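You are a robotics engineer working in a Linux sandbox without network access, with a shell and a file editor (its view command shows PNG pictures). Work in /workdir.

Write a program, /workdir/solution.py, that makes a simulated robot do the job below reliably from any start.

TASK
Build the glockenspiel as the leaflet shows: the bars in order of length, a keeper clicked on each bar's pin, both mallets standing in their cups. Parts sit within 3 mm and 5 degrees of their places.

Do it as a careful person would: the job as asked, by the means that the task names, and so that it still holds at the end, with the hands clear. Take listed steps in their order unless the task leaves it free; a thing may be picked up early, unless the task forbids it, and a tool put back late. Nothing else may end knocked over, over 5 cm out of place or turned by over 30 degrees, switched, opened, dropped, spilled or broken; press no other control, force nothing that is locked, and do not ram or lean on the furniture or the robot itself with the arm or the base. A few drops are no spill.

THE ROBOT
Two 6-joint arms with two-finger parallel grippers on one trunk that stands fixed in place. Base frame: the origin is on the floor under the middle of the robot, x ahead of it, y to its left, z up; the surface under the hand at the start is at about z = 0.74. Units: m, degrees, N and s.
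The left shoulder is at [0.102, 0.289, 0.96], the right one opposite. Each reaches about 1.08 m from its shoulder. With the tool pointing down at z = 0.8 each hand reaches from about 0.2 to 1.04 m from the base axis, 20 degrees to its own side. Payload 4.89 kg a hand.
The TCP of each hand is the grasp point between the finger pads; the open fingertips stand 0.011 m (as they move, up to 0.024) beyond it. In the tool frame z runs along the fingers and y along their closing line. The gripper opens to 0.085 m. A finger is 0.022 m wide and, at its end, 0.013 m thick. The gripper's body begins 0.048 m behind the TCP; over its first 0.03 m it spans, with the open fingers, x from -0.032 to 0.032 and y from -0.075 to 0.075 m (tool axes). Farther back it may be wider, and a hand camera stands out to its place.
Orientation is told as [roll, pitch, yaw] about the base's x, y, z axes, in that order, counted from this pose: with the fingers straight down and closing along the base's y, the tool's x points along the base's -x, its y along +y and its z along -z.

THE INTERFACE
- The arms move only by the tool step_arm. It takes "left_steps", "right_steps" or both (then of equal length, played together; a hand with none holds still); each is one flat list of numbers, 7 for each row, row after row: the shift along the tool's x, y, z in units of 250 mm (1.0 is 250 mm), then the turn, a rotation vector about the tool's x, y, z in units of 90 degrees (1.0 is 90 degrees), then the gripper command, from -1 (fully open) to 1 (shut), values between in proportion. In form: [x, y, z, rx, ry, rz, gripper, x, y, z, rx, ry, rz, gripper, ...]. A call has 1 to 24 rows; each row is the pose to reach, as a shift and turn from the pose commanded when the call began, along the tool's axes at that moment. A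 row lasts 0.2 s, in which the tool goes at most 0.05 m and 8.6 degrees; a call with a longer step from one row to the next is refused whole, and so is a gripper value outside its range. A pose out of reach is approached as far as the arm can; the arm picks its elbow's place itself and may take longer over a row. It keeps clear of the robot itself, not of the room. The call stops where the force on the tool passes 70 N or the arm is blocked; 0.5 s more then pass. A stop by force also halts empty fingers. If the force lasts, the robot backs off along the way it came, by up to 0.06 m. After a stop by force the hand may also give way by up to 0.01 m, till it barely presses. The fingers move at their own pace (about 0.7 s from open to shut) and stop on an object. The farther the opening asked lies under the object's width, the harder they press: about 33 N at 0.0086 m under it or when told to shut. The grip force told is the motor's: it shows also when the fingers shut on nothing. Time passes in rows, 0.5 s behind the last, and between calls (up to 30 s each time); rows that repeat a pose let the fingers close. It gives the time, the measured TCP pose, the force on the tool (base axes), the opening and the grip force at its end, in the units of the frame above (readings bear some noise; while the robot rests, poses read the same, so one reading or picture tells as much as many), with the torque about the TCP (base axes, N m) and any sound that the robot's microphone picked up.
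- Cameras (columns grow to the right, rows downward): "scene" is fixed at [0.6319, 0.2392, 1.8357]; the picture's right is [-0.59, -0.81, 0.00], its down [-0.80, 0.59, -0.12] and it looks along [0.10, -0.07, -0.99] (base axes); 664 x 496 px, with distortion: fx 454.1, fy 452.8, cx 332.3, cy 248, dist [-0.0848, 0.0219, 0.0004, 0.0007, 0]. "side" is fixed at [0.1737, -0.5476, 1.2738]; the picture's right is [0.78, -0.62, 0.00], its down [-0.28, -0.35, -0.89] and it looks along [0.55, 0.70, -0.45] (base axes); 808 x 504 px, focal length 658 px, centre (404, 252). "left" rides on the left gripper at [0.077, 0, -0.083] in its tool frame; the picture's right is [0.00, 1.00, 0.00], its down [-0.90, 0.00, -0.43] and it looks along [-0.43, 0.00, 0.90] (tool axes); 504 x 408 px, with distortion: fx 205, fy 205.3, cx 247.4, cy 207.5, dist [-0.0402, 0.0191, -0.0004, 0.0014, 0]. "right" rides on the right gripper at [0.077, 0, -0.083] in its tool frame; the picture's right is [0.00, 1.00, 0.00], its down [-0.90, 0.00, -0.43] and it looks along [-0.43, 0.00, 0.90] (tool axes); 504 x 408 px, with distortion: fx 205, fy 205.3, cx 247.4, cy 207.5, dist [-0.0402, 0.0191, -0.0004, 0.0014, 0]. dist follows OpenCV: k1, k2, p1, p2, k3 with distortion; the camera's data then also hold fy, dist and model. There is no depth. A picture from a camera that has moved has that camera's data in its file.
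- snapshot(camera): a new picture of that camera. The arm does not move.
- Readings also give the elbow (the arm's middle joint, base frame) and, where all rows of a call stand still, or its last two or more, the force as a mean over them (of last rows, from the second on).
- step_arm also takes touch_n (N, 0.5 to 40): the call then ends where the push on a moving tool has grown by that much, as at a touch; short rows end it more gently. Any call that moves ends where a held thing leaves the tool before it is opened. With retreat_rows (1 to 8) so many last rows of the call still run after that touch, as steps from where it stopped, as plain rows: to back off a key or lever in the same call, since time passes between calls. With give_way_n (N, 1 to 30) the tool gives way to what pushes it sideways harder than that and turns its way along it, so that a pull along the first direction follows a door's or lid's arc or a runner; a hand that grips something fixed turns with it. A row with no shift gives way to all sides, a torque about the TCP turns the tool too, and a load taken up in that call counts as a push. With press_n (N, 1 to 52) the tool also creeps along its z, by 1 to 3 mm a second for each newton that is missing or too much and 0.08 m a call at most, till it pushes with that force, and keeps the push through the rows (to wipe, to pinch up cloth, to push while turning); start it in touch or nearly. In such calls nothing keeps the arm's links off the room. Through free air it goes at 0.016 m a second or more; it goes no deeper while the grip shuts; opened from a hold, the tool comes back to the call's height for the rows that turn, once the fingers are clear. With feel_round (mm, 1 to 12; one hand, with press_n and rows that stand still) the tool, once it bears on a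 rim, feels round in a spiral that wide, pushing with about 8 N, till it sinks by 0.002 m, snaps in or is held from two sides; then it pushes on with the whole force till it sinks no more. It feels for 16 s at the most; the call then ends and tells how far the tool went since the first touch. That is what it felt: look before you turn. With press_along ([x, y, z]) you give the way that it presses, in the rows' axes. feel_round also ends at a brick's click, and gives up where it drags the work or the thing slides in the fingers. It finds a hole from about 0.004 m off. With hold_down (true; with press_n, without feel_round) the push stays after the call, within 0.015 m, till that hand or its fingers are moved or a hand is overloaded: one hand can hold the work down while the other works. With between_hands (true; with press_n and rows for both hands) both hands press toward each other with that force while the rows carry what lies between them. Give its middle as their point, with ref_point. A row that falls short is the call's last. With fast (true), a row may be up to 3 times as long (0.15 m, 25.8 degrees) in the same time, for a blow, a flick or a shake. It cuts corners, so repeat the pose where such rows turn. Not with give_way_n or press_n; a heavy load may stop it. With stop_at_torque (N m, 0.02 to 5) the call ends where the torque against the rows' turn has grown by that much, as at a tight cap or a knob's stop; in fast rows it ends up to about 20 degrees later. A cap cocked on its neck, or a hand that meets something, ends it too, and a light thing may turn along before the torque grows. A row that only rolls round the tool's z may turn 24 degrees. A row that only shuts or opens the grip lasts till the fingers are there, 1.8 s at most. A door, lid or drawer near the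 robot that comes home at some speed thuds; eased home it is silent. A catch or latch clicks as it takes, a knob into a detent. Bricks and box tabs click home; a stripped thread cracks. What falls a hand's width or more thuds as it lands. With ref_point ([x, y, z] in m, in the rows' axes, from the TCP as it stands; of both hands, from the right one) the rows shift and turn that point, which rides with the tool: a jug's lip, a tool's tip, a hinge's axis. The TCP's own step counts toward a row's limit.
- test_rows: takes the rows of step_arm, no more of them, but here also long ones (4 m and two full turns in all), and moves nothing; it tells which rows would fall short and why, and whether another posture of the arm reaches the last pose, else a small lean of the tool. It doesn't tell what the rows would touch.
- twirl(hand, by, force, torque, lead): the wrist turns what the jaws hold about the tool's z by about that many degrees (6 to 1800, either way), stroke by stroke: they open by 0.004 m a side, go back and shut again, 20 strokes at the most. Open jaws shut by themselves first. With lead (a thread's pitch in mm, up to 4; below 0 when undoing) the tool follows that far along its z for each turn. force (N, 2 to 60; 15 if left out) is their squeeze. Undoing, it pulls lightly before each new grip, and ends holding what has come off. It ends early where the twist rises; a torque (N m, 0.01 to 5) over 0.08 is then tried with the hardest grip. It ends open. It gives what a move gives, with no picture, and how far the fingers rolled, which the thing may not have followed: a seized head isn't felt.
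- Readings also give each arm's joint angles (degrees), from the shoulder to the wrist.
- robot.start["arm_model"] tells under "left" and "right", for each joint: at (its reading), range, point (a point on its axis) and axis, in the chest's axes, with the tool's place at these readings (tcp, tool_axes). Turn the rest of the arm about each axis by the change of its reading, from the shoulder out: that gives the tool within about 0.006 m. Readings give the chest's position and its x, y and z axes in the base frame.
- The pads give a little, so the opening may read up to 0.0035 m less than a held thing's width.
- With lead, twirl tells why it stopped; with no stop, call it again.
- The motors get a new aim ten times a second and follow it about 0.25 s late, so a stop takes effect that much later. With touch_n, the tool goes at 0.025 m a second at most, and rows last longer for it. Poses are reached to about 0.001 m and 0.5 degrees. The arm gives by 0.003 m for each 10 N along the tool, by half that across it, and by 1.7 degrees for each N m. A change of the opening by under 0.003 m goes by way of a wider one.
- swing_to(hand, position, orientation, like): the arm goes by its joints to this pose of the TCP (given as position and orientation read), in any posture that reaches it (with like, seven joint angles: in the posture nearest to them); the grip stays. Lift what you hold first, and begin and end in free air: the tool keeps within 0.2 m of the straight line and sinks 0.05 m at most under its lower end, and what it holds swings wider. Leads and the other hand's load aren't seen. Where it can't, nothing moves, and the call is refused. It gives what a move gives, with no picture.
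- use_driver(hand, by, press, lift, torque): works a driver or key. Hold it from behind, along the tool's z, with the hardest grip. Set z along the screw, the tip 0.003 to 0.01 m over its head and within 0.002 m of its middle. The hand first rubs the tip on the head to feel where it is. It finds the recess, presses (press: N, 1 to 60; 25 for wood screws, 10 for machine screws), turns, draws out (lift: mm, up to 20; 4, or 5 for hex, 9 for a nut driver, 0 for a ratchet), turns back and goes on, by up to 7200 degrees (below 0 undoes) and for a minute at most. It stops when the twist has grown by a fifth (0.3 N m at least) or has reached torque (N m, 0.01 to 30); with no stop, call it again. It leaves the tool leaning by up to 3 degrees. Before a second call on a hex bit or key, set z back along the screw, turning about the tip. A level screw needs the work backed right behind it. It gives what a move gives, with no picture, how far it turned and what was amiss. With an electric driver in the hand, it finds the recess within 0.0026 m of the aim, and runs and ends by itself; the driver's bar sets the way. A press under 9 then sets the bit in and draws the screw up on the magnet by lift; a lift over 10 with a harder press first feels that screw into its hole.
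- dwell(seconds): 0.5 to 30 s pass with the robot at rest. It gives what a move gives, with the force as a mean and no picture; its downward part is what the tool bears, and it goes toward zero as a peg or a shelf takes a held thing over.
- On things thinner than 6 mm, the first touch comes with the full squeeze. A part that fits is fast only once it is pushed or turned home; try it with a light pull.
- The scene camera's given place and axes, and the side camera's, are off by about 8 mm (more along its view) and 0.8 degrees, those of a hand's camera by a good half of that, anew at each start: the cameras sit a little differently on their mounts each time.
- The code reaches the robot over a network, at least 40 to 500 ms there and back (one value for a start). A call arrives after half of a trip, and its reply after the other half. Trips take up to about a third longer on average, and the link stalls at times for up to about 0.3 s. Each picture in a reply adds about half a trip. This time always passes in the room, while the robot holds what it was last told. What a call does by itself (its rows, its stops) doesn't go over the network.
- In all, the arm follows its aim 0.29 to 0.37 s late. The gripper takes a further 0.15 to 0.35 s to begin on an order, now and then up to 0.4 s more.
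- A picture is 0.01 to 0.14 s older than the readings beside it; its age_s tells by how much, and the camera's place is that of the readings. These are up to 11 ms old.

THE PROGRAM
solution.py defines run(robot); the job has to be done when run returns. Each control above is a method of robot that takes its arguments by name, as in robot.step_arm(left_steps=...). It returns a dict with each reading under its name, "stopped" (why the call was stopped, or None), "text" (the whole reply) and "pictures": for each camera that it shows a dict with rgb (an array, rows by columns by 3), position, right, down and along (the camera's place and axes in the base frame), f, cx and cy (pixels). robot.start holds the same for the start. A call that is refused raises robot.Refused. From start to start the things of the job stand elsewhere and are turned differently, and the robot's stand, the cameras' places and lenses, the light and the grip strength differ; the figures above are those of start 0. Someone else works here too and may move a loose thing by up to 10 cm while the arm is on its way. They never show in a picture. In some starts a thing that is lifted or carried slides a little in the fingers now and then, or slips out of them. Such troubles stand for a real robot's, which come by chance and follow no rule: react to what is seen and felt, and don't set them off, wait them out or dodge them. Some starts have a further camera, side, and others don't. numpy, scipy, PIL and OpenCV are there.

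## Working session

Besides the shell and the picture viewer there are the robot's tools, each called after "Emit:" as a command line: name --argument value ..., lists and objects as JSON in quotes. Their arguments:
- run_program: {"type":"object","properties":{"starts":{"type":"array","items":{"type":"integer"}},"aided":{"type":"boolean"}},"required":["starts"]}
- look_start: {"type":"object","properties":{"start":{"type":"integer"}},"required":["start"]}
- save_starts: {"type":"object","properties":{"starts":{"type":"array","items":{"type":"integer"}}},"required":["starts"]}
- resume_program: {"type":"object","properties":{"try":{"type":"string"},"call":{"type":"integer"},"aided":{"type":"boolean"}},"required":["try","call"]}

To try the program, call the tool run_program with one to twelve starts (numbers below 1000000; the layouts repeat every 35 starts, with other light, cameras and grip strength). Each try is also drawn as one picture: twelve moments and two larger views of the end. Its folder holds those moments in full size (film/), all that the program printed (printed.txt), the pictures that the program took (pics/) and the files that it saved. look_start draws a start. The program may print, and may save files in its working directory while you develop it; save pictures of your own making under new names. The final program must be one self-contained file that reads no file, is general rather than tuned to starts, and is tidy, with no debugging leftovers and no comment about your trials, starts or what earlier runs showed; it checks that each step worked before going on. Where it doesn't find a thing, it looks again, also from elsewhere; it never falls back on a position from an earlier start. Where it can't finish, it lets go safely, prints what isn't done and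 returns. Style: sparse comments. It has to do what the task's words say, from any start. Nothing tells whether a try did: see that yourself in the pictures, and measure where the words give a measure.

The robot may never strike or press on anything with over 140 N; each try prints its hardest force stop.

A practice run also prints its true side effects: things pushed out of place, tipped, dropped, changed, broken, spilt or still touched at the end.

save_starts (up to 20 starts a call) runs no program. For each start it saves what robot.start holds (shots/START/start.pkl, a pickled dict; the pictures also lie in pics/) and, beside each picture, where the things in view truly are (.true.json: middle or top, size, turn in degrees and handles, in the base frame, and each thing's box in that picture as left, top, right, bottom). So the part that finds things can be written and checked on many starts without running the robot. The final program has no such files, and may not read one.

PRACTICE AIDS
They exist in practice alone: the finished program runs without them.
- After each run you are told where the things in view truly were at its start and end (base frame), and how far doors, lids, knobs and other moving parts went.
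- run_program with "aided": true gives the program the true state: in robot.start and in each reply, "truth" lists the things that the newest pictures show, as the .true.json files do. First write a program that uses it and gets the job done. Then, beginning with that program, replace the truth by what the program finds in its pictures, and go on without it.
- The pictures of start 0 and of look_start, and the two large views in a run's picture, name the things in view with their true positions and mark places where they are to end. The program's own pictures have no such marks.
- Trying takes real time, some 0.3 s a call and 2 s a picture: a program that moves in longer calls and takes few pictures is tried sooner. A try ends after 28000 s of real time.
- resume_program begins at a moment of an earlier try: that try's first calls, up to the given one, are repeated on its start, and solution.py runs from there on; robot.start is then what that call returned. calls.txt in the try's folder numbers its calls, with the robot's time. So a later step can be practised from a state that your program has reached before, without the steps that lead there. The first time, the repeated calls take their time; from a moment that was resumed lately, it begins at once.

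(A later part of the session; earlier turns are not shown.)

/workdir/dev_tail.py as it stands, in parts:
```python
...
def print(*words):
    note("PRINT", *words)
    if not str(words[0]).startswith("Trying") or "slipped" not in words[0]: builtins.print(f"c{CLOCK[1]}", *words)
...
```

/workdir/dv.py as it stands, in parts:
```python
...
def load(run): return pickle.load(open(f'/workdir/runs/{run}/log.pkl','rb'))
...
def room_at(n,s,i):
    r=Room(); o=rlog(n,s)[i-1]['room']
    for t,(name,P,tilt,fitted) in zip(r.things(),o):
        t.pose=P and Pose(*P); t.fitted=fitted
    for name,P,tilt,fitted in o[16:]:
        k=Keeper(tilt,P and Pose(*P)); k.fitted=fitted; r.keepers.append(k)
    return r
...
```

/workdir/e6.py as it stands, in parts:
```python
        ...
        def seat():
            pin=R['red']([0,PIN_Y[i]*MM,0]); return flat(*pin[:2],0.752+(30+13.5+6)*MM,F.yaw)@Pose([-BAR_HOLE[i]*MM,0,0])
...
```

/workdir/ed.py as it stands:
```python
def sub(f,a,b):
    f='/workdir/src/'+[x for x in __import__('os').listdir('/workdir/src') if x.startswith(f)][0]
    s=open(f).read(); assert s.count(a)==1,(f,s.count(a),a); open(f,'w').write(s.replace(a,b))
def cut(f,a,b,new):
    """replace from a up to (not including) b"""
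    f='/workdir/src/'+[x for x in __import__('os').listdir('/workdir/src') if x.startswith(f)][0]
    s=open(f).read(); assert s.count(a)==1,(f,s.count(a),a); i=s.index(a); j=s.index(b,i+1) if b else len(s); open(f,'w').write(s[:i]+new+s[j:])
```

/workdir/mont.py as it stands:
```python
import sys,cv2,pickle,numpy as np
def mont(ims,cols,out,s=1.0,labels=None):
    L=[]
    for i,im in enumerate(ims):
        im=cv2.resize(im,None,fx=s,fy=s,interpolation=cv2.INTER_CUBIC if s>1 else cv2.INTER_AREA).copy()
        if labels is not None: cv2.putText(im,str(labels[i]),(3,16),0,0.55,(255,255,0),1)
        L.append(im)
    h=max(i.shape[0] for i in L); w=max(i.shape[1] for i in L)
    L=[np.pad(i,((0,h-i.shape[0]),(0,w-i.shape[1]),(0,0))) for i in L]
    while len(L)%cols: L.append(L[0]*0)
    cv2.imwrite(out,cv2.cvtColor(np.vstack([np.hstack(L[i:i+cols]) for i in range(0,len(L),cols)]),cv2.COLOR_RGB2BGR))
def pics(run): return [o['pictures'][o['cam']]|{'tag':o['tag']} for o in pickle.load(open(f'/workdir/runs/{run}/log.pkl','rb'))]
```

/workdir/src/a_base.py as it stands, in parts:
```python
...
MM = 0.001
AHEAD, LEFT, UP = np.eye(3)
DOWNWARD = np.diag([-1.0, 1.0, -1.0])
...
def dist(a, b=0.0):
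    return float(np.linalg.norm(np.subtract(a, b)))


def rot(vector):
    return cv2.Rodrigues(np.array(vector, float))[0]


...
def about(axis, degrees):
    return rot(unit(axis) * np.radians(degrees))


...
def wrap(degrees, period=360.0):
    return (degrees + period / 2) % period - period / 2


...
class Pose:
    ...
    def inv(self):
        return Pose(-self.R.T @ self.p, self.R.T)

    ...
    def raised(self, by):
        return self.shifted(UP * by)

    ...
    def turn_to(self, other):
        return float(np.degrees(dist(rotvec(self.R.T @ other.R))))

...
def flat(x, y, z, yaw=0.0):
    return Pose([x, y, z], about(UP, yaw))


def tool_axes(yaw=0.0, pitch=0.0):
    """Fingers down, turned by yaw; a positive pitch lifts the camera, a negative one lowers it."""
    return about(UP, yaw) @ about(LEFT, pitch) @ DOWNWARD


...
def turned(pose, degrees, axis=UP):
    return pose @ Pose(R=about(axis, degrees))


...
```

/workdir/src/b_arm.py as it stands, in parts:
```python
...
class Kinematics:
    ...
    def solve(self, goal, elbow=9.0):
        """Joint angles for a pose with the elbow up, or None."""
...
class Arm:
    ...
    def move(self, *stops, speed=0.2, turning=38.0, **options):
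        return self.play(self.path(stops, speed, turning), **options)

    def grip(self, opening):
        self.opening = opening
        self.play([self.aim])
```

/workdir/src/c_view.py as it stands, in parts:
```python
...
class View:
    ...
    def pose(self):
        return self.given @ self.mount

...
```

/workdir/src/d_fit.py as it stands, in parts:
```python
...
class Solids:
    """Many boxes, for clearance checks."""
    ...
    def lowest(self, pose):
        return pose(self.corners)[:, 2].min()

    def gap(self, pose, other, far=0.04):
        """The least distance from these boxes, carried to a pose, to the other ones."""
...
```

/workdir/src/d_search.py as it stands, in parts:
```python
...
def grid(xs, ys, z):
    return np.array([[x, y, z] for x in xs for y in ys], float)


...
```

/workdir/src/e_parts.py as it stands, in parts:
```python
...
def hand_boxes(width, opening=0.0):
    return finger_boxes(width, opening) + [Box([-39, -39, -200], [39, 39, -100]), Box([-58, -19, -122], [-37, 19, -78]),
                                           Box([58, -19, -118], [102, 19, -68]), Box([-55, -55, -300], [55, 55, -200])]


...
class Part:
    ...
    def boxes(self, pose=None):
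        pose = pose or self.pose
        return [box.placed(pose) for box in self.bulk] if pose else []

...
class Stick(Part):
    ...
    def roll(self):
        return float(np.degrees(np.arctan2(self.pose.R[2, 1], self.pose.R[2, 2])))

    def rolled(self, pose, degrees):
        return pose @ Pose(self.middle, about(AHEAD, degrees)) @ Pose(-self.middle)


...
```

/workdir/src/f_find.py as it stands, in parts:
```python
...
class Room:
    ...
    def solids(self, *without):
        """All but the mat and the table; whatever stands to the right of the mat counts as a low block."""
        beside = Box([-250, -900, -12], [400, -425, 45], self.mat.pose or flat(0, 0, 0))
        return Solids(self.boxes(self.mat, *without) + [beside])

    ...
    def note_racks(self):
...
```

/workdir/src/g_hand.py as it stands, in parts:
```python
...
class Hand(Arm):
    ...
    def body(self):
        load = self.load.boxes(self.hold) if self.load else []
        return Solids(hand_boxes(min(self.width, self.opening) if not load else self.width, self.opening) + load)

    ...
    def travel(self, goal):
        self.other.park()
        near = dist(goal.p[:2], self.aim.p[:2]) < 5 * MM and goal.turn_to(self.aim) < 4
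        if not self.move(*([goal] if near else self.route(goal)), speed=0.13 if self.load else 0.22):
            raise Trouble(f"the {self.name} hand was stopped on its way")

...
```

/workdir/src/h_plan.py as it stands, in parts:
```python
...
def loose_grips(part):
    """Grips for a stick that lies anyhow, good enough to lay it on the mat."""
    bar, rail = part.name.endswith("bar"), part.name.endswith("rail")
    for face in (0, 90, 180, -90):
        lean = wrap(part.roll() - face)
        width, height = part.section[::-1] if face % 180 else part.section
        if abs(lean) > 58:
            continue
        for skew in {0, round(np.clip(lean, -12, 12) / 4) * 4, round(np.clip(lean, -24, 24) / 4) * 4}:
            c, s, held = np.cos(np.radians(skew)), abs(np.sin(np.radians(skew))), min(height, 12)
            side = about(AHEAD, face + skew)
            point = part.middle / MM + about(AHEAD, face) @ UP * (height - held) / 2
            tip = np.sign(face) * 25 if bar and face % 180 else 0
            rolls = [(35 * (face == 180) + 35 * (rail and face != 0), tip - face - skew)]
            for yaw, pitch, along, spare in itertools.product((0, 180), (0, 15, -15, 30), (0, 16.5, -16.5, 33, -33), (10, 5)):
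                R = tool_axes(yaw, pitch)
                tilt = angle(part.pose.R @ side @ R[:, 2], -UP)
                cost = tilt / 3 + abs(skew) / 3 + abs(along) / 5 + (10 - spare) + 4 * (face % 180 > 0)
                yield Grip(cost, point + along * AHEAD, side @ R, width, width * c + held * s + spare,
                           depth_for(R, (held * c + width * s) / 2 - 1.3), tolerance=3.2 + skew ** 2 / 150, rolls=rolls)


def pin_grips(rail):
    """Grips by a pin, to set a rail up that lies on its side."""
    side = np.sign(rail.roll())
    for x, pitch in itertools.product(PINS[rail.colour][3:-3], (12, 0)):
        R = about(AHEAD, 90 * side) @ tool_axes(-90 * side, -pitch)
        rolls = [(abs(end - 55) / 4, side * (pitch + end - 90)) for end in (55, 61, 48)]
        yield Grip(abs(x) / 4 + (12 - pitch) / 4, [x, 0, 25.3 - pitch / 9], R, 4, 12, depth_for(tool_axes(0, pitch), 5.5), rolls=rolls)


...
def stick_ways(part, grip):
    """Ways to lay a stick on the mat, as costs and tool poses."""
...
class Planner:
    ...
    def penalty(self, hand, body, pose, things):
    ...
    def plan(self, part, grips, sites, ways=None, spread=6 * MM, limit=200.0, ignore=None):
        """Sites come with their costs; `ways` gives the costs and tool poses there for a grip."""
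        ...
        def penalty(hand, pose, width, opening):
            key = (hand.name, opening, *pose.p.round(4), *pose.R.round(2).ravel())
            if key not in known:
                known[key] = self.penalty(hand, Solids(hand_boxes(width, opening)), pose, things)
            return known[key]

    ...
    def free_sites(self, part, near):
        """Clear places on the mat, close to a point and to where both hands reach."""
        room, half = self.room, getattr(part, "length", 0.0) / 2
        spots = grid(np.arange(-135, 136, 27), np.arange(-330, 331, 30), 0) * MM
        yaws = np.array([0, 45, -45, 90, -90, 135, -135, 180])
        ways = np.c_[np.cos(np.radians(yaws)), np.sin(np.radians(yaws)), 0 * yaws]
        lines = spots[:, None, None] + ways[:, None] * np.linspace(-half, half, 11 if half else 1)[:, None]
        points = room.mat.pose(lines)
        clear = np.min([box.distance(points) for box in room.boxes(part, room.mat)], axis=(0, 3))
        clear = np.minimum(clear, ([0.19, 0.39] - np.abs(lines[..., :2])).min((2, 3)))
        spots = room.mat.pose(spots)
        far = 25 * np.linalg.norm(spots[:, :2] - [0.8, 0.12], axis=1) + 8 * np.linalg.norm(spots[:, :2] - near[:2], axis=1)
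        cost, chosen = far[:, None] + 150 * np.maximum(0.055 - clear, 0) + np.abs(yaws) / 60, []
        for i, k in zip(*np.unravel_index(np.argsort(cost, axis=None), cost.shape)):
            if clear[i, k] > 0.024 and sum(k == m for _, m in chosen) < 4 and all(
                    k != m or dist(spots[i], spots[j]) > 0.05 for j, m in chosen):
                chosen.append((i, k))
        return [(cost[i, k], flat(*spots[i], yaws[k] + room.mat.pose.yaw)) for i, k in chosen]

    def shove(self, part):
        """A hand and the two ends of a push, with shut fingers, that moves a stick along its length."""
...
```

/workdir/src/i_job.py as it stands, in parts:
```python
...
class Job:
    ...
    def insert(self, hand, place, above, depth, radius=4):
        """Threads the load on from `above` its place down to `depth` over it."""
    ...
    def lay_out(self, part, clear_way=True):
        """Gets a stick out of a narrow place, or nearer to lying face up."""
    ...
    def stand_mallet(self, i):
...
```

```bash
        self.insert(hand, self.hover(hand, lambda: seat(yaw), 0.036), 0.031, 0)
        hand.release(0.024)
        mallet.pose, mallet.fitted = seat(yaw), True

    def persist(self, step, i):
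        """Tries a step till it works. What fails twice in one grip is laid down and taken anew."""
        held = False
        for _ in range(12):
            try:
                for hand in self.hands:
                    if hand.load and held > 1:
                        self.put_away(hand)
                step(i)
                return True
            except Trouble as trouble:
                print(f"Trying again: {trouble}.")
                held = (held + 1) * any(hand.load for hand in self.hands)
        return False

    def work(self):
        room = self.room
        self.survey()
        for step, parts in ((self.mount_rail, room.rails), (self.lay_bar, room.bars), (self.click_keeper, self.pinned),
                            (self.stand_mallet, room.mallets)):
            for i in range(len(parts)):
                note("state", step.__name__, i)
                if not (parts[i] and parts[i].fitted) and not self.persist(step, i):
                    raise Trouble(f"{step.__name__} {i} is not done")


def run(robot):
    job = Job(robot)
    try:
        job.work()
    except Trouble as trouble:
        print(trouble)
    for hand in job.hands:
        hand.park()
''')
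sub('i_','self.pinned = {}','self.pinned = [None] * 8')
sub('i_','''    def sweep(self, hand):
        """Pictures of the hand's half of the table."""''','''    def sweep(self, hand, variant=0):
        """Pictures of the hand's half of the table; each variant looks from other sides."""''')
sub('i_','0.31, (hand.side * yaw, pitch))','0.31,\n                                (hand.side * (yaw + (0, 70, -70, 130)[variant]), pitch))')
E
python3 t.py
cat > dev_tail.py <<'E'


# ---- development only
import pickle, traceback, builtins
np.set_printoptions(suppress=True, precision=2, linewidth=200)
Pose.__repr__ = lambda P: f"<{(P.p*1e3).round(1)} {Rotation.from_matrix(P.R if P.R[2,2]>0 else P.R@DOWNWARD).as_euler('ZYX',degrees=True).round(1)}{'' if P.R[2,2]>0 else 'v'}>"
LOG, LINES, CLOCK, STATES, JOB = [], [], [0, 0], {}, []
def _fmt(w):
    if isinstance(w, (float, np.floating)): return f"{w:.4g}"
    if isinstance(w, (list, tuple)): return "[" + " ".join(map(_fmt, w)) + "]"
    return str(w)
_P = lambda P: P and (P.p.tolist(), P.R.tolist())
def _state(j):
    r = j.room
    return dict(things=[(t.name, _P(t.pose), getattr(t, "tilt", None), bool(t.fitted), bool(t.astray)) for t in r.things()],
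        racks=[(b.low.tolist(), b.high.tolist(), _P(b.pose)) for b in r.racks], pinned=[k and r.keepers.index(k) for k in j.pinned],
        hands=[(_P(h.mount), [float(g) for g in h.grey], h.bias.tolist(), float(h.opening)) for h in j.hands])
def note(*words):
    LINES.append(f"c{CLOCK[1]} t{CLOCK[0]:.0f} v{len(LOG)} " + " ".join(map(_fmt, words)))
    if not any(h.load for h in JOB[0].hands): STATES[CLOCK[1]] = _state(JOB[0])
def print(*words):
    note("PRINT", *words)
    if not str(words[0]).startswith("Trying") or "slipped" not in words[0]: builtins.print(f"c{CLOCK[1]}", *words)
class Spy:
    def __init__(self, robot): self.robot, self.start = robot, robot.start
    def __getattr__(self, name):
        def call(**k):
            r = getattr(self.robot, name)(**k); CLOCK[1] += 1; CLOCK[0] = r.get("t", CLOCK[0]); self.last = r
            if r.get("stopped") and "touch_n" not in k and "press_n" not in k: LINES.append(f"c{CLOCK[1]} STOP " + r["stopped"][:90])
            for l in r["text"].splitlines():
                if l.startswith("heard"): LINES.append(f"c{CLOCK[1]} " + l)
            return r
        return call
_look, _init = Hand.look, Job.__init__
def look(self):
    v = _look(self); r = self.robot.last; p = dict(r["pictures"][self.name])
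    p["rgb"] = cv2.imencode(".png", np.asarray(p["rgb"], np.uint8))[1]
    LOG.append(dict(cam=self.name, picture=p, tool=(self.pose.p, self.pose.R, self.width), mount=(self.mount.p, self.mount.R), grey=self.grey, truth=r.get("truth"),
                    room=[(t.name, t.pose and (t.pose.p, t.pose.R), getattr(t, "tilt", None), t.fitted) for t in self.room.things()],
                    hold=self.load and (self.load.name, self.hold.p, self.hold.R), call=CLOCK[1]))
    return v
def init(self, robot): _init(self, robot); JOB.append(self)
Hand.look, Job.__init__ = look, init
def restore(j, s):
    r = j.room; Q = lambda P: P and Pose(*P)
    r.keepers = [Keeper(t[2], None) for t in s["things"][16:]]
    for t, (_, P, tilt, fitted, astray) in zip(r.things(), s["things"]): t.pose, t.fitted, t.astray = Q(P), fitted, astray
    r.racks = [Box(a, b, Q(P), 1.0) for a, b, P in s["racks"]]
    j.pinned[:] = [None if k is None else r.keepers[k] for k in s["pinned"]]
    for h, (M, grey, bias, opening) in zip(j.hands, s["hands"]):
        h.mount, h.grey, h.bias, h.opening = Q(M), grey, np.array(bias), opening
        h.pose = h.aim = h.pose.shifted(h.bias)
RESUME = None
_run = run
def run(robot):
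    spy = Spy(robot)
    if RESUME:
        spy.start = {**RESUME["start"], **robot.start}; CLOCK[1] = RESUME["call"]
        Job.survey = lambda j: restore(j, RESUME["state"])
    try: _run(spy)
    except Exception: builtins.print(traceback.format_exc()[-900:])
    pickle.dump(LOG, open("log.pkl", "wb")); open("notes.txt", "w").write("\n".join(LINES) + "\n")
    start = {k: spy.start[k] for k in ("arm_model", "chest position", "chest axes")}
    pickle.dump((start, STATES), open("states.pkl", "wb"))
E
cat > res.py <<'E'
"""res.py run start call [extra.py]: builds solution.py that resumes at that call"""
import sys,pickle,glob,os,json,numpy as np
n,s,c=map(int,sys.argv[1:4]); d=glob.glob(f'runs/{n:03d}_start{s}')[0]
start,S=pickle.load(open(d+'/states.pkl','rb'))
R=json.loads(json.dumps(dict(start=start,state=S[c],call=c),default=lambda a:np.asarray(a).tolist()))
open('my/resume.py','w').write(f"RESUME = {R!r}\n"+(open(sys.argv[4]).read() if len(sys.argv)>4 else ''))
os.system('./mk.sh my/resume.py'); print(d)
E
cat > x1.py <<'E'
def work(self):
    room = self.room
    self.survey()
    note("state")
    for i in range(2): self.persist(self.stand_mallet, i); note("state")
    for h in self.hands[:1]: h.watch(room.frame.pose(CUPS.mean(0)) + UP*0.06, 0.3, (90, -20), (0, -20))
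Job.work = work
E
./mk.sh x1.py
```

```text
(no output)
```

Emit:
run_program --starts '[16]' --aided true

```text
start 16: the program ran to its end; ended at 15 s after 9 calls; force stops 0; side effects: none; picture: runs/017_start16/film.png
truly, at the start (base frame, m): glockenspiel frame middle [0.668, 0.192, 0.772], turned -88.0 degrees; red felt rail middle [0.78, 0.175, 0.767], turned -90.0 degrees; green felt rail middle [0.833, 0.175, 0.762], turned -90.0 degrees; red note bar middle [0.66, -0.179, 0.764], turned -90.0 degrees; orange note bar middle [0.66, -0.065, 0.764], turned -90.0 degrees; yellow note bar middle [0.66, -0.236, 0.764], turned -90.0 degrees; green note bar middle [0.66, -0.122, 0.764], turned -90.0 degrees; teal note bar middle [0.838, -0.122, 0.764], turned -90.0 degrees; blue note bar middle [0.838, -0.236, 0.764], turned -90.0 degrees; purple note bar middle [0.838, -0.065, 0.764], turned -90.0 degrees; white note bar middle [0.838, -0.179, 0.764], turned -90.0 degrees; mallet middle [0.741, -0.297, 0.767], turned -90.0 degrees; mallet middle [0.741, -0.347, 0.767], turned -90.0 degrees; bar keeper middle [0.875, 0.118, 0.758], turned 175.0 degrees; bar keeper middle [0.78, 0.355, 0.758], turned 140.0 degrees; bar keeper middle [0.927, 0.35, 0.746], turned -89.0 degrees
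truly, at the end (base frame, m): glockenspiel frame middle [0.668, 0.192, 0.772], turned -88.0 degrees; red felt rail middle [0.78, 0.175, 0.767], turned -90.0 degrees; green felt rail middle [0.833, 0.175, 0.762], turned -90.0 degrees; red note bar middle [0.66, -0.179, 0.764], turned -90.0 degrees; orange note bar middle [0.66, -0.065, 0.764], turned -90.0 degrees; yellow note bar middle [0.66, -0.236, 0.764], turned -90.0 degrees; green note bar middle [0.66, -0.122, 0.764], turned -90.0 degrees; teal note bar middle [0.838, -0.122, 0.764], turned -90.0 degrees; blue note bar middle [0.838, -0.236, 0.764], turned -90.0 degrees; purple note bar middle [0.838, -0.065, 0.764], turned -90.0 degrees; white note bar middle [0.838, -0.179, 0.764], turned -90.0 degrees; mallet middle [0.741, -0.297, 0.767], turned -90.0 degrees; mallet middle [0.741, -0.347, 0.767], turned -90.0 degrees; bar keeper middle [0.875, 0.118, 0.758], turned 175.0 degrees; bar keeper middle [0.78, 0.355, 0.758], turned 140.0 degrees; bar keeper middle [0.927, 0.35, 0.746], turned -89.0 degrees
Traceback (most recent call last):
  File "solution.py", line 2026, in run
    try: _run(spy)
         ~~~~^^^^^
  File "solution.py", line 1962, in run
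    job.work()
    ~~~~~~~~^^
  File "solution.py", line 2033, in work
    self.survey()
    ~~~~~~~~~~~^^
  File "solution.py", line 1581, in survey
    views += self.calibrate(hand, own)
             ~~~~~~~~~~~~~~^^^^^^^^^^^
  File "solution.py", line 1560, in calibrate
    options = [o for view in wide for o in bar.pattern.search([view], TABLE, (bar.height,) * 2, LYING)[:1]]
                                           ~~~~~~~~~~~~~~~~~~^^^^^^^^^^^^^^^^^^^^^^^^^^^^^^^^^^^^^^^^^
  File "solution.py", line 679, in search
    spots[:, 2] = height + points[:, 2].mean() if height else self.random.uniform(TABLE_Z, MAT_Z + 0.07, len(spots))
    ~~~~~^^^^^^
ValueError: could not broadcast input array from shape (2,) into shape (60000,)
```

```bash
cd /workdir && sed -i 's/bar.pattern.search(\[view\], TABLE, (bar.height,) \* 2, LYING)/bar.pattern.search([view], TABLE, bar.height)/' src/i_job.py && cat >> dv.py <<'E'
class Fake:
    """ideal kinematic robot without pictures"""
    def __init__(s,start=0):
        s.start=pickle.load(open(f'/workdir/shots/{start}/start.pkl','rb')); s.r=dict(s.start); s.rows=[]; s.t=0
    def step_arm(s,**k):
        for h in s.job.hands:
            st=k.get(h.name+'_steps')
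            if not st: continue
            st=np.reshape(st,(-1,7)); P=[h.aim@Pose(r[:3]*0.25,rot(r[3:6]*np.pi/2)) for r in st]
            for a,b in zip([h.aim]+P,P): assert dist(a.p,b.p)<0.05 and a.turn_to(b)<8.6,(a,b)
            s.rows+=P; s.t+=0.2*len(P)+0.7; p=P[-1]; q=h.kin.solve(p,3); assert q is not None,p
            s.r.update({h.name+'_position':p.p-h.bias,h.name+'_orientation':Rotation.from_matrix(p.R@DOWNWARD).as_euler('xyz',degrees=True),h.name+'_joint angles':np.insert(q,2,0),
                h.name+'_gripper_width':max(h.opening,h.plan.grip.width if h.plan else 0),'stopped':None,'text':'snap'})
        return s.r
def fakejob(room,start=0):
    f=Fake(start); j=Job(f); f.job=j; j.room.__dict__.update(room.__dict__)
    for h in j.hands: h.look=lambda: None; h.move(h.home)
    j.room.refit=lambda part,*a,**k: setattr(part,'fit',type('F',(),dict(share=1))) or True
    return j,f
def note(*w): print('  ',*[round(x,3) if isinstance(x,float) else x for x in w])
def old_room(n,s,i):
    r=room_at(n,s,17)
    if n<17:
        r.note_racks(); racks=r.racks; r=room_at(n,s,i); r.racks=racks
        for rail in r.rails: rail.pose=turned(rail.pose,90)
    return r
E
cat > t3.py <<'E'
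from dv import *
def show(f,h,n0):
    print('    rows',len(f.rows)-n0,[int(p.p[2]*1e3) for p in f.rows[n0:]])
r=old_room(16,16,17); j,f=fakejob(r); r=j.room
j.check_frame=lambda *a:True
def hover(hand,seat,height):
    n=len(f.rows); t=time.time(); hand.travel((seat() @ hand.hold.inv()).raised(height)); show(f,hand,n); print('    cpu',round(time.time()-t,2)); return seat() @ hand.hold.inv()
j.hover=hover
for i in range(2): j.stand_mallet(i)
b=r.bars[0]; b.pose=b.rolled(b.pose,180)
t=time.time(); n=len(f.rows); j.lay_out(b); print(time.time()-t); show(f,0,n); print(j.hands[0].plan.way,j.hands[1].plan and j.hands[1].plan.way)
b=r.rails[0]; b.pose=b.rolled(b.pose,90).raised(0.0017)
t=time.time(); n=len(f.rows); j.lay_out(b); print(time.time()-t); show(f,0,n)
b=r.bars[1]; b.pose=b.rolled(b.pose,70).raised(0.011)
t=time.time(); n=len(f.rows); j.lay_out(b); print(time.time()-t); show(f,0,n)
r=old_room(16,32,29); j,f=fakejob(r); r=j.room; b=r.bars[0]; b.pose=b.rolled(flat(0.6578,-0.0226,0.758),180)
j.find=lambda p: print('find',p.name)
t=time.time(); n=len(f.rows); j.lay_out(b); print(time.time()-t); print(j.planner.shove(b))
E
python3 t3.py
```

```text
   plan mallet right 0.667 <[57.7  0.  12.7] [ 0. 45.  0.]>
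   pre mallet 1 <[0. 0. 0.] [0. 0. 0.]>
   took 0.012 <[-0.  0.  0.] [0. 0. 0.]>
    rows 24 [800, 808, 808, 816, 816, 824, 824, 824, 832, 832, 832, 840, 840, 840, 840, 840, 840, 852, 864, 864, 864, 857, 854, 853]
    cpu 0.19
   steady [ 0.  0. 31.]
   lowered -0.0 [ 0.4 -0.1  0. ]
   plan mallet right 0.667 <[57.7  0.  12.7] [ 0. 45.  0.]>
   pre mallet 1 <[0. 0. 0.] [0. 0. 0.]>
   took 0.012 <[0. 0. 0.] [ 0. -0.  0.]>
    rows 25 [800, 800, 799, 812, 824, 824, 824, 832, 832, 832, 840, 840, 840, 840, 840, 840, 840, 840, 852, 864, 864, 864, 857, 854, 853]
    cpu 0.16
   steady [ 0.  0. 31.]
   lowered -0.0 [ 0.4 -0.1  0. ]
   lay out red bar left 21.192 <[ 594.6 -179.7  785.7] [179.9  52.    0. ]> <[873.3 218.6 890.3] [-90. -53.   0.]> 7
   pre red bar 1 <[0. 0. 0.] [0. 0. 0.]>
   took 0.026 <[-0. -0.  0.] [-0.  0.  0.]>
   set down [0. 0. 0.] [ 0.   0.2 -0.5]
   pivoted [0. 0. 0.] [ 0.   0.2 -0.5] 0.026
3.205165386199951
    rows 151 [881, 920, 960, 1000, 999, 1000, 1000, 1000, 1000, 1000, 999, 999, 1000, 1000, 1000, 1001, 1011, 1020, 1026, 1029, 1030, 1023, 1016, 1009, 1002, 995, 988, 981, 974, 967, 960, 953, 946, 939, 932, 925, 918, 911, 904, 897, 890, 883, 876, 869, 862, 856, 856, 855, 856, 856, 848, 848, 848, 848, 827, 818, 815, 808, 800, 796, 793, 789, 785, 785, 792, 799, 808, 808, 816, 824, 824, 840, 860, 881, 901, 922, 942, 963, 984, 992, 1000, 1000, 1000, 1000, 1008, 1008, 1008, 1000, 984, 968, 952, 936, 920, 920, 920, 920, 920, 919, 919, 920, 912, 911, 911, 906, 903, 903, 900, 896, 893, 890, 889, 887, 886, 885, 884, 883, 882, 880, 878, 876, 874, 872, 870, 868, 864, 861, 858, 855, 852, 848, 845, 841, 837, 833, 829, 825, 821, 816, 812, 808, 803, 799, 794, 790, 785, 781, 781, 793, 801, 805, 806]
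[<[630.7  27.3 817.7] [  2.5 -45.    0. ]>] [<[873.3 218.6 890.3] [-90. -53.   0.]>, <[873.2 248.9 882.1] [-90.  -46.7   0. ]>, <[873.2 275.9 868.1] [-90.  -40.3   0. ]>, <[873.2 298.4 848.9] [-90. -34.   0.]>, <[873.2 315.5 825.7] [-90.  -27.7   0. ]>, <[873.2 326.6 799.5] [-90.  -21.3   0. ]>, <[873.2 331.1 781.1] [-90. -15.   0.]>]Traceback (most recent call last):
  File "/workdir/t3.py", line 13, in <module>
    t=time.time(); n=len(f.rows); j.lay_out(b); print(time.time()-t); show(f,0,n)
                                  ~~~~~~~~~^^^
  File "/workdir/src/i_job.py", line 237, in lay_out
    raise Trouble(f"no hand gets at the {part.name}")
dv.Trouble: no hand gets at the red rail
```

```bash
cd /workdir && cat > t4.py <<'E'
from dv import *
r=old_room(16,16,17); j,f=fakejob(r); r=j.room; P=j.planner
b=r.rails[0]; b.pose=b.rolled(b.pose,90).raised(0.0017)
print(b.pose,b.roll(),Solids(b.boxes()).lowest(Pose()))
print([(round(c,1),s) for c,s in P.free_sites(b,b.pose.p)])
th=r.solids(b)
for g in pin_grips(b):
    p=b.pose@g.tool; body=Solids(hand_boxes(g.width,g.opening))
    print(g.cost,p,body.lowest(p),Solids(hand_boxes(g.width)).gap(g.tool,Solids(b.bulk[:2])),P.penalty(j.hands[1],body,p,th),[(round(c,1),w[0]) for c,w in stick_ways(b,g)])
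E
python3 t4.py
```

```text
<[772.2 174.3 760. ] [90.1  0.  90. ]> 90.0 0.7521
[(np.float64(6.0), <[792.3 144.1 752. ] [-90.   0.   0.]>), (np.float64(6.0), <[792.3 144.1 752. ] [90.  0.  0.]>)]
4.1325 <[800.6 190.8 739.3] [  0.1 -12.    0. ]> 0.43437540788298584 -0.00048589509514685575 inf [(0.0, <[ 16.5 -10.5  37.3] [-90.  55.   0.]>), (1.5, <[ 16.5 -13.4  35.5] [-90.  61.   0.]>), (1.8, <[16.5 -6.9 38.9] [-90.  48.   0.]>)]
7.1325 <[797.5 190.8 741. ] [ 0.1  0.  -0. ]> 0.4410066205908731 0.0012899999999999977 inf [(0.0, <[16.5 -4.7 36.1] [-90.  55.   0.]>), (1.5, <[16.5 -7.4 35.2] [-90.  61.   0.]>), (1.8, <[16.5 -1.4 36.8] [-90.  48.   0.]>)]
4.1325 <[800.6 157.8 739.3] [  0.1 -12.    0. ]> 0.43437540788298584 -0.00048589509514685575 inf [(0.0, <[-16.5 -10.5  37.3] [-90.  55.   0.]>), (1.5, <[-16.5 -13.4  35.5] [-90.  61.   0.]>), (1.8, <[-16.5  -6.9  38.9] [-90.  48.   0.]>)]
7.1325 <[797.6 157.8 741. ] [ 0.1  0.  -0. ]> 0.4410066205908731 0.0012899999999999977 inf [(0.0, <[-16.5  -4.7  36.1] [-90.  55.   0.]>), (1.5, <[-16.5  -7.4  35.2] [-90.  61.   0.]>), (1.8, <[-16.5  -1.4  36.8] [-90.  48.   0.]>)]
```

```bash
cd /workdir && cat > t.py <<'E'
from ed import *
sub('h_','lean = wrap(part.roll() - face)','lean = wrap(-part.roll() - face)')
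sub('h_','R = about(AHEAD, 90 * side) @ tool_axes(-90 * side, -pitch)','R = about(AHEAD, -90 * side) @ tool_axes(90 * side, -pitch)')
sub('h_','side * (pitch + end - 90))','side * (90 - pitch - end))')
sub('h_','[x, 0, 25.3 - pitch / 9]','[x, 0, 25.5]')
sub('h_','if clear[i, k] > 0.024 and','if clear[i, k] > 0.019 and')
sub('h_','spots = grid(np.arange(-135, 136, 27), np.arange(-330, 331, 30), 0) * MM','spots = grid(np.arange(-144, 145, 18), np.arange(-330, 331, 30), 0) * MM')
E
python3 t.py; python3 t4.py; sed -i 's/^for i in range(2): j.stand_mallet(i)//' t3.py; python3 t3.py | grep -v "pre \|took\|set down"
```

```text
<[772.2 174.3 760. ] [90.1  0.  90. ]> 90.0 0.7521
[(np.float64(5.8), <[774.3 144.1 752. ] [90.  0.  0.]>), (np.float64(5.8), <[774.3 144.1 752. ] [-90.   0.   0.]>)]
4.1325 <[802.1 190.8 780.7] [-179.9  -12.     0. ]> 0.7545000000000001 0.001047438238186477 inf [(0.0, <[16.5  9.9 38.7] [90. 55. -0.]>), (1.5, <[16.5 12.9 37. ] [90. 61. -0.]>), (1.8, <[16.5  6.2 40.2] [90. 48.  0.]>)]
7.1325 <[797.7 190.8 779. ] [-179.9    0.     0. ]> 0.7545 0.00149 inf [(0.0, <[16.5  4.5 36.3] [90. 55.  0.]>), (1.5, <[16.5  7.3 35.3] [90. 61.  0.]>), (1.8, <[16.5  1.3 36.9] [90. 48.  0.]>)]
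4.1325 <[802.2 157.8 780.7] [-179.9  -12.     0. ]> 0.7545000000000001 0.001047438238186477 inf [(0.0, <[-16.5   9.9  38.7] [90. 55. -0.]>), (1.5, <[-16.5  12.9  37. ] [90. 61. -0.]>), (1.8, <[-16.5   6.2  40.2] [90. 48.  0.]>)]
7.1325 <[797.8 157.8 779. ] [-179.9    0.     0. ]> 0.7545 0.00149 0.0 [(0.0, <[-16.5   4.5  36.3] [90. 55.  0.]>), (1.5, <[-16.5   7.3  35.3] [90. 61.  0.]>), (1.8, <[-16.5   1.3  36.9] [90. 48.  0.]>)]
   lay out red bar left 20.364 <[ 594.6 -179.7  785.7] [179.9  52.    0. ]> <[882.2 309.6 890.3] [ 90. -53.   0.]> 7
   pivoted [-0.  0.  0.] [ 0.   0.2 -0.5] 0.026
3.49373459815979
    rows 155 [1023, 1016, 1009, 1002, 995, 988, 981, 974, 967, 960, 953, 946, 939, 932, 925, 918, 911, 904, 897, 890, 883, 876, 869, 862, 856, 856, 855, 856, 856, 848, 848, 848, 848, 827, 818, 815, 808, 800, 796, 793, 789, 785, 785, 792, 799, 800, 808, 816, 816, 816, 816, 824, 824, 832, 832, 832, 832, 832, 840, 840, 840, 848, 848, 860, 872, 872, 872, 880, 880, 880, 888, 888, 888, 896, 895, 896, 904, 904, 904, 904, 912, 912, 912, 912, 911, 912, 911, 912, 911, 920, 928, 928, 928, 928, 928, 928, 928, 928, 928, 928, 928, 920, 920, 920, 911, 912, 912, 906, 903, 903, 900, 896, 893, 890, 889, 887, 886, 885, 884, 883, 882, 880, 878, 876, 874, 872, 870, 868, 864, 861, 858, 855, 852, 848, 845, 841, 837, 833, 829, 825, 821, 816, 812, 808, 803, 799, 794, 790, 785, 781, 781, 793, 801, 805, 806]Traceback (most recent call last):
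  File "/workdir/t3.py", line 11, in <module>
    t=time.time(); n=len(f.rows); j.lay_out(b); print(time.time()-t); show(f,0,n); print(j.hands[0].plan.way,j.hands[1].plan and j.hands[1].plan.way)
                                                                                         ^^^^^^^^^^^^^^^^^^^
AttributeError: 'NoneType' object has no attribute 'way'
```

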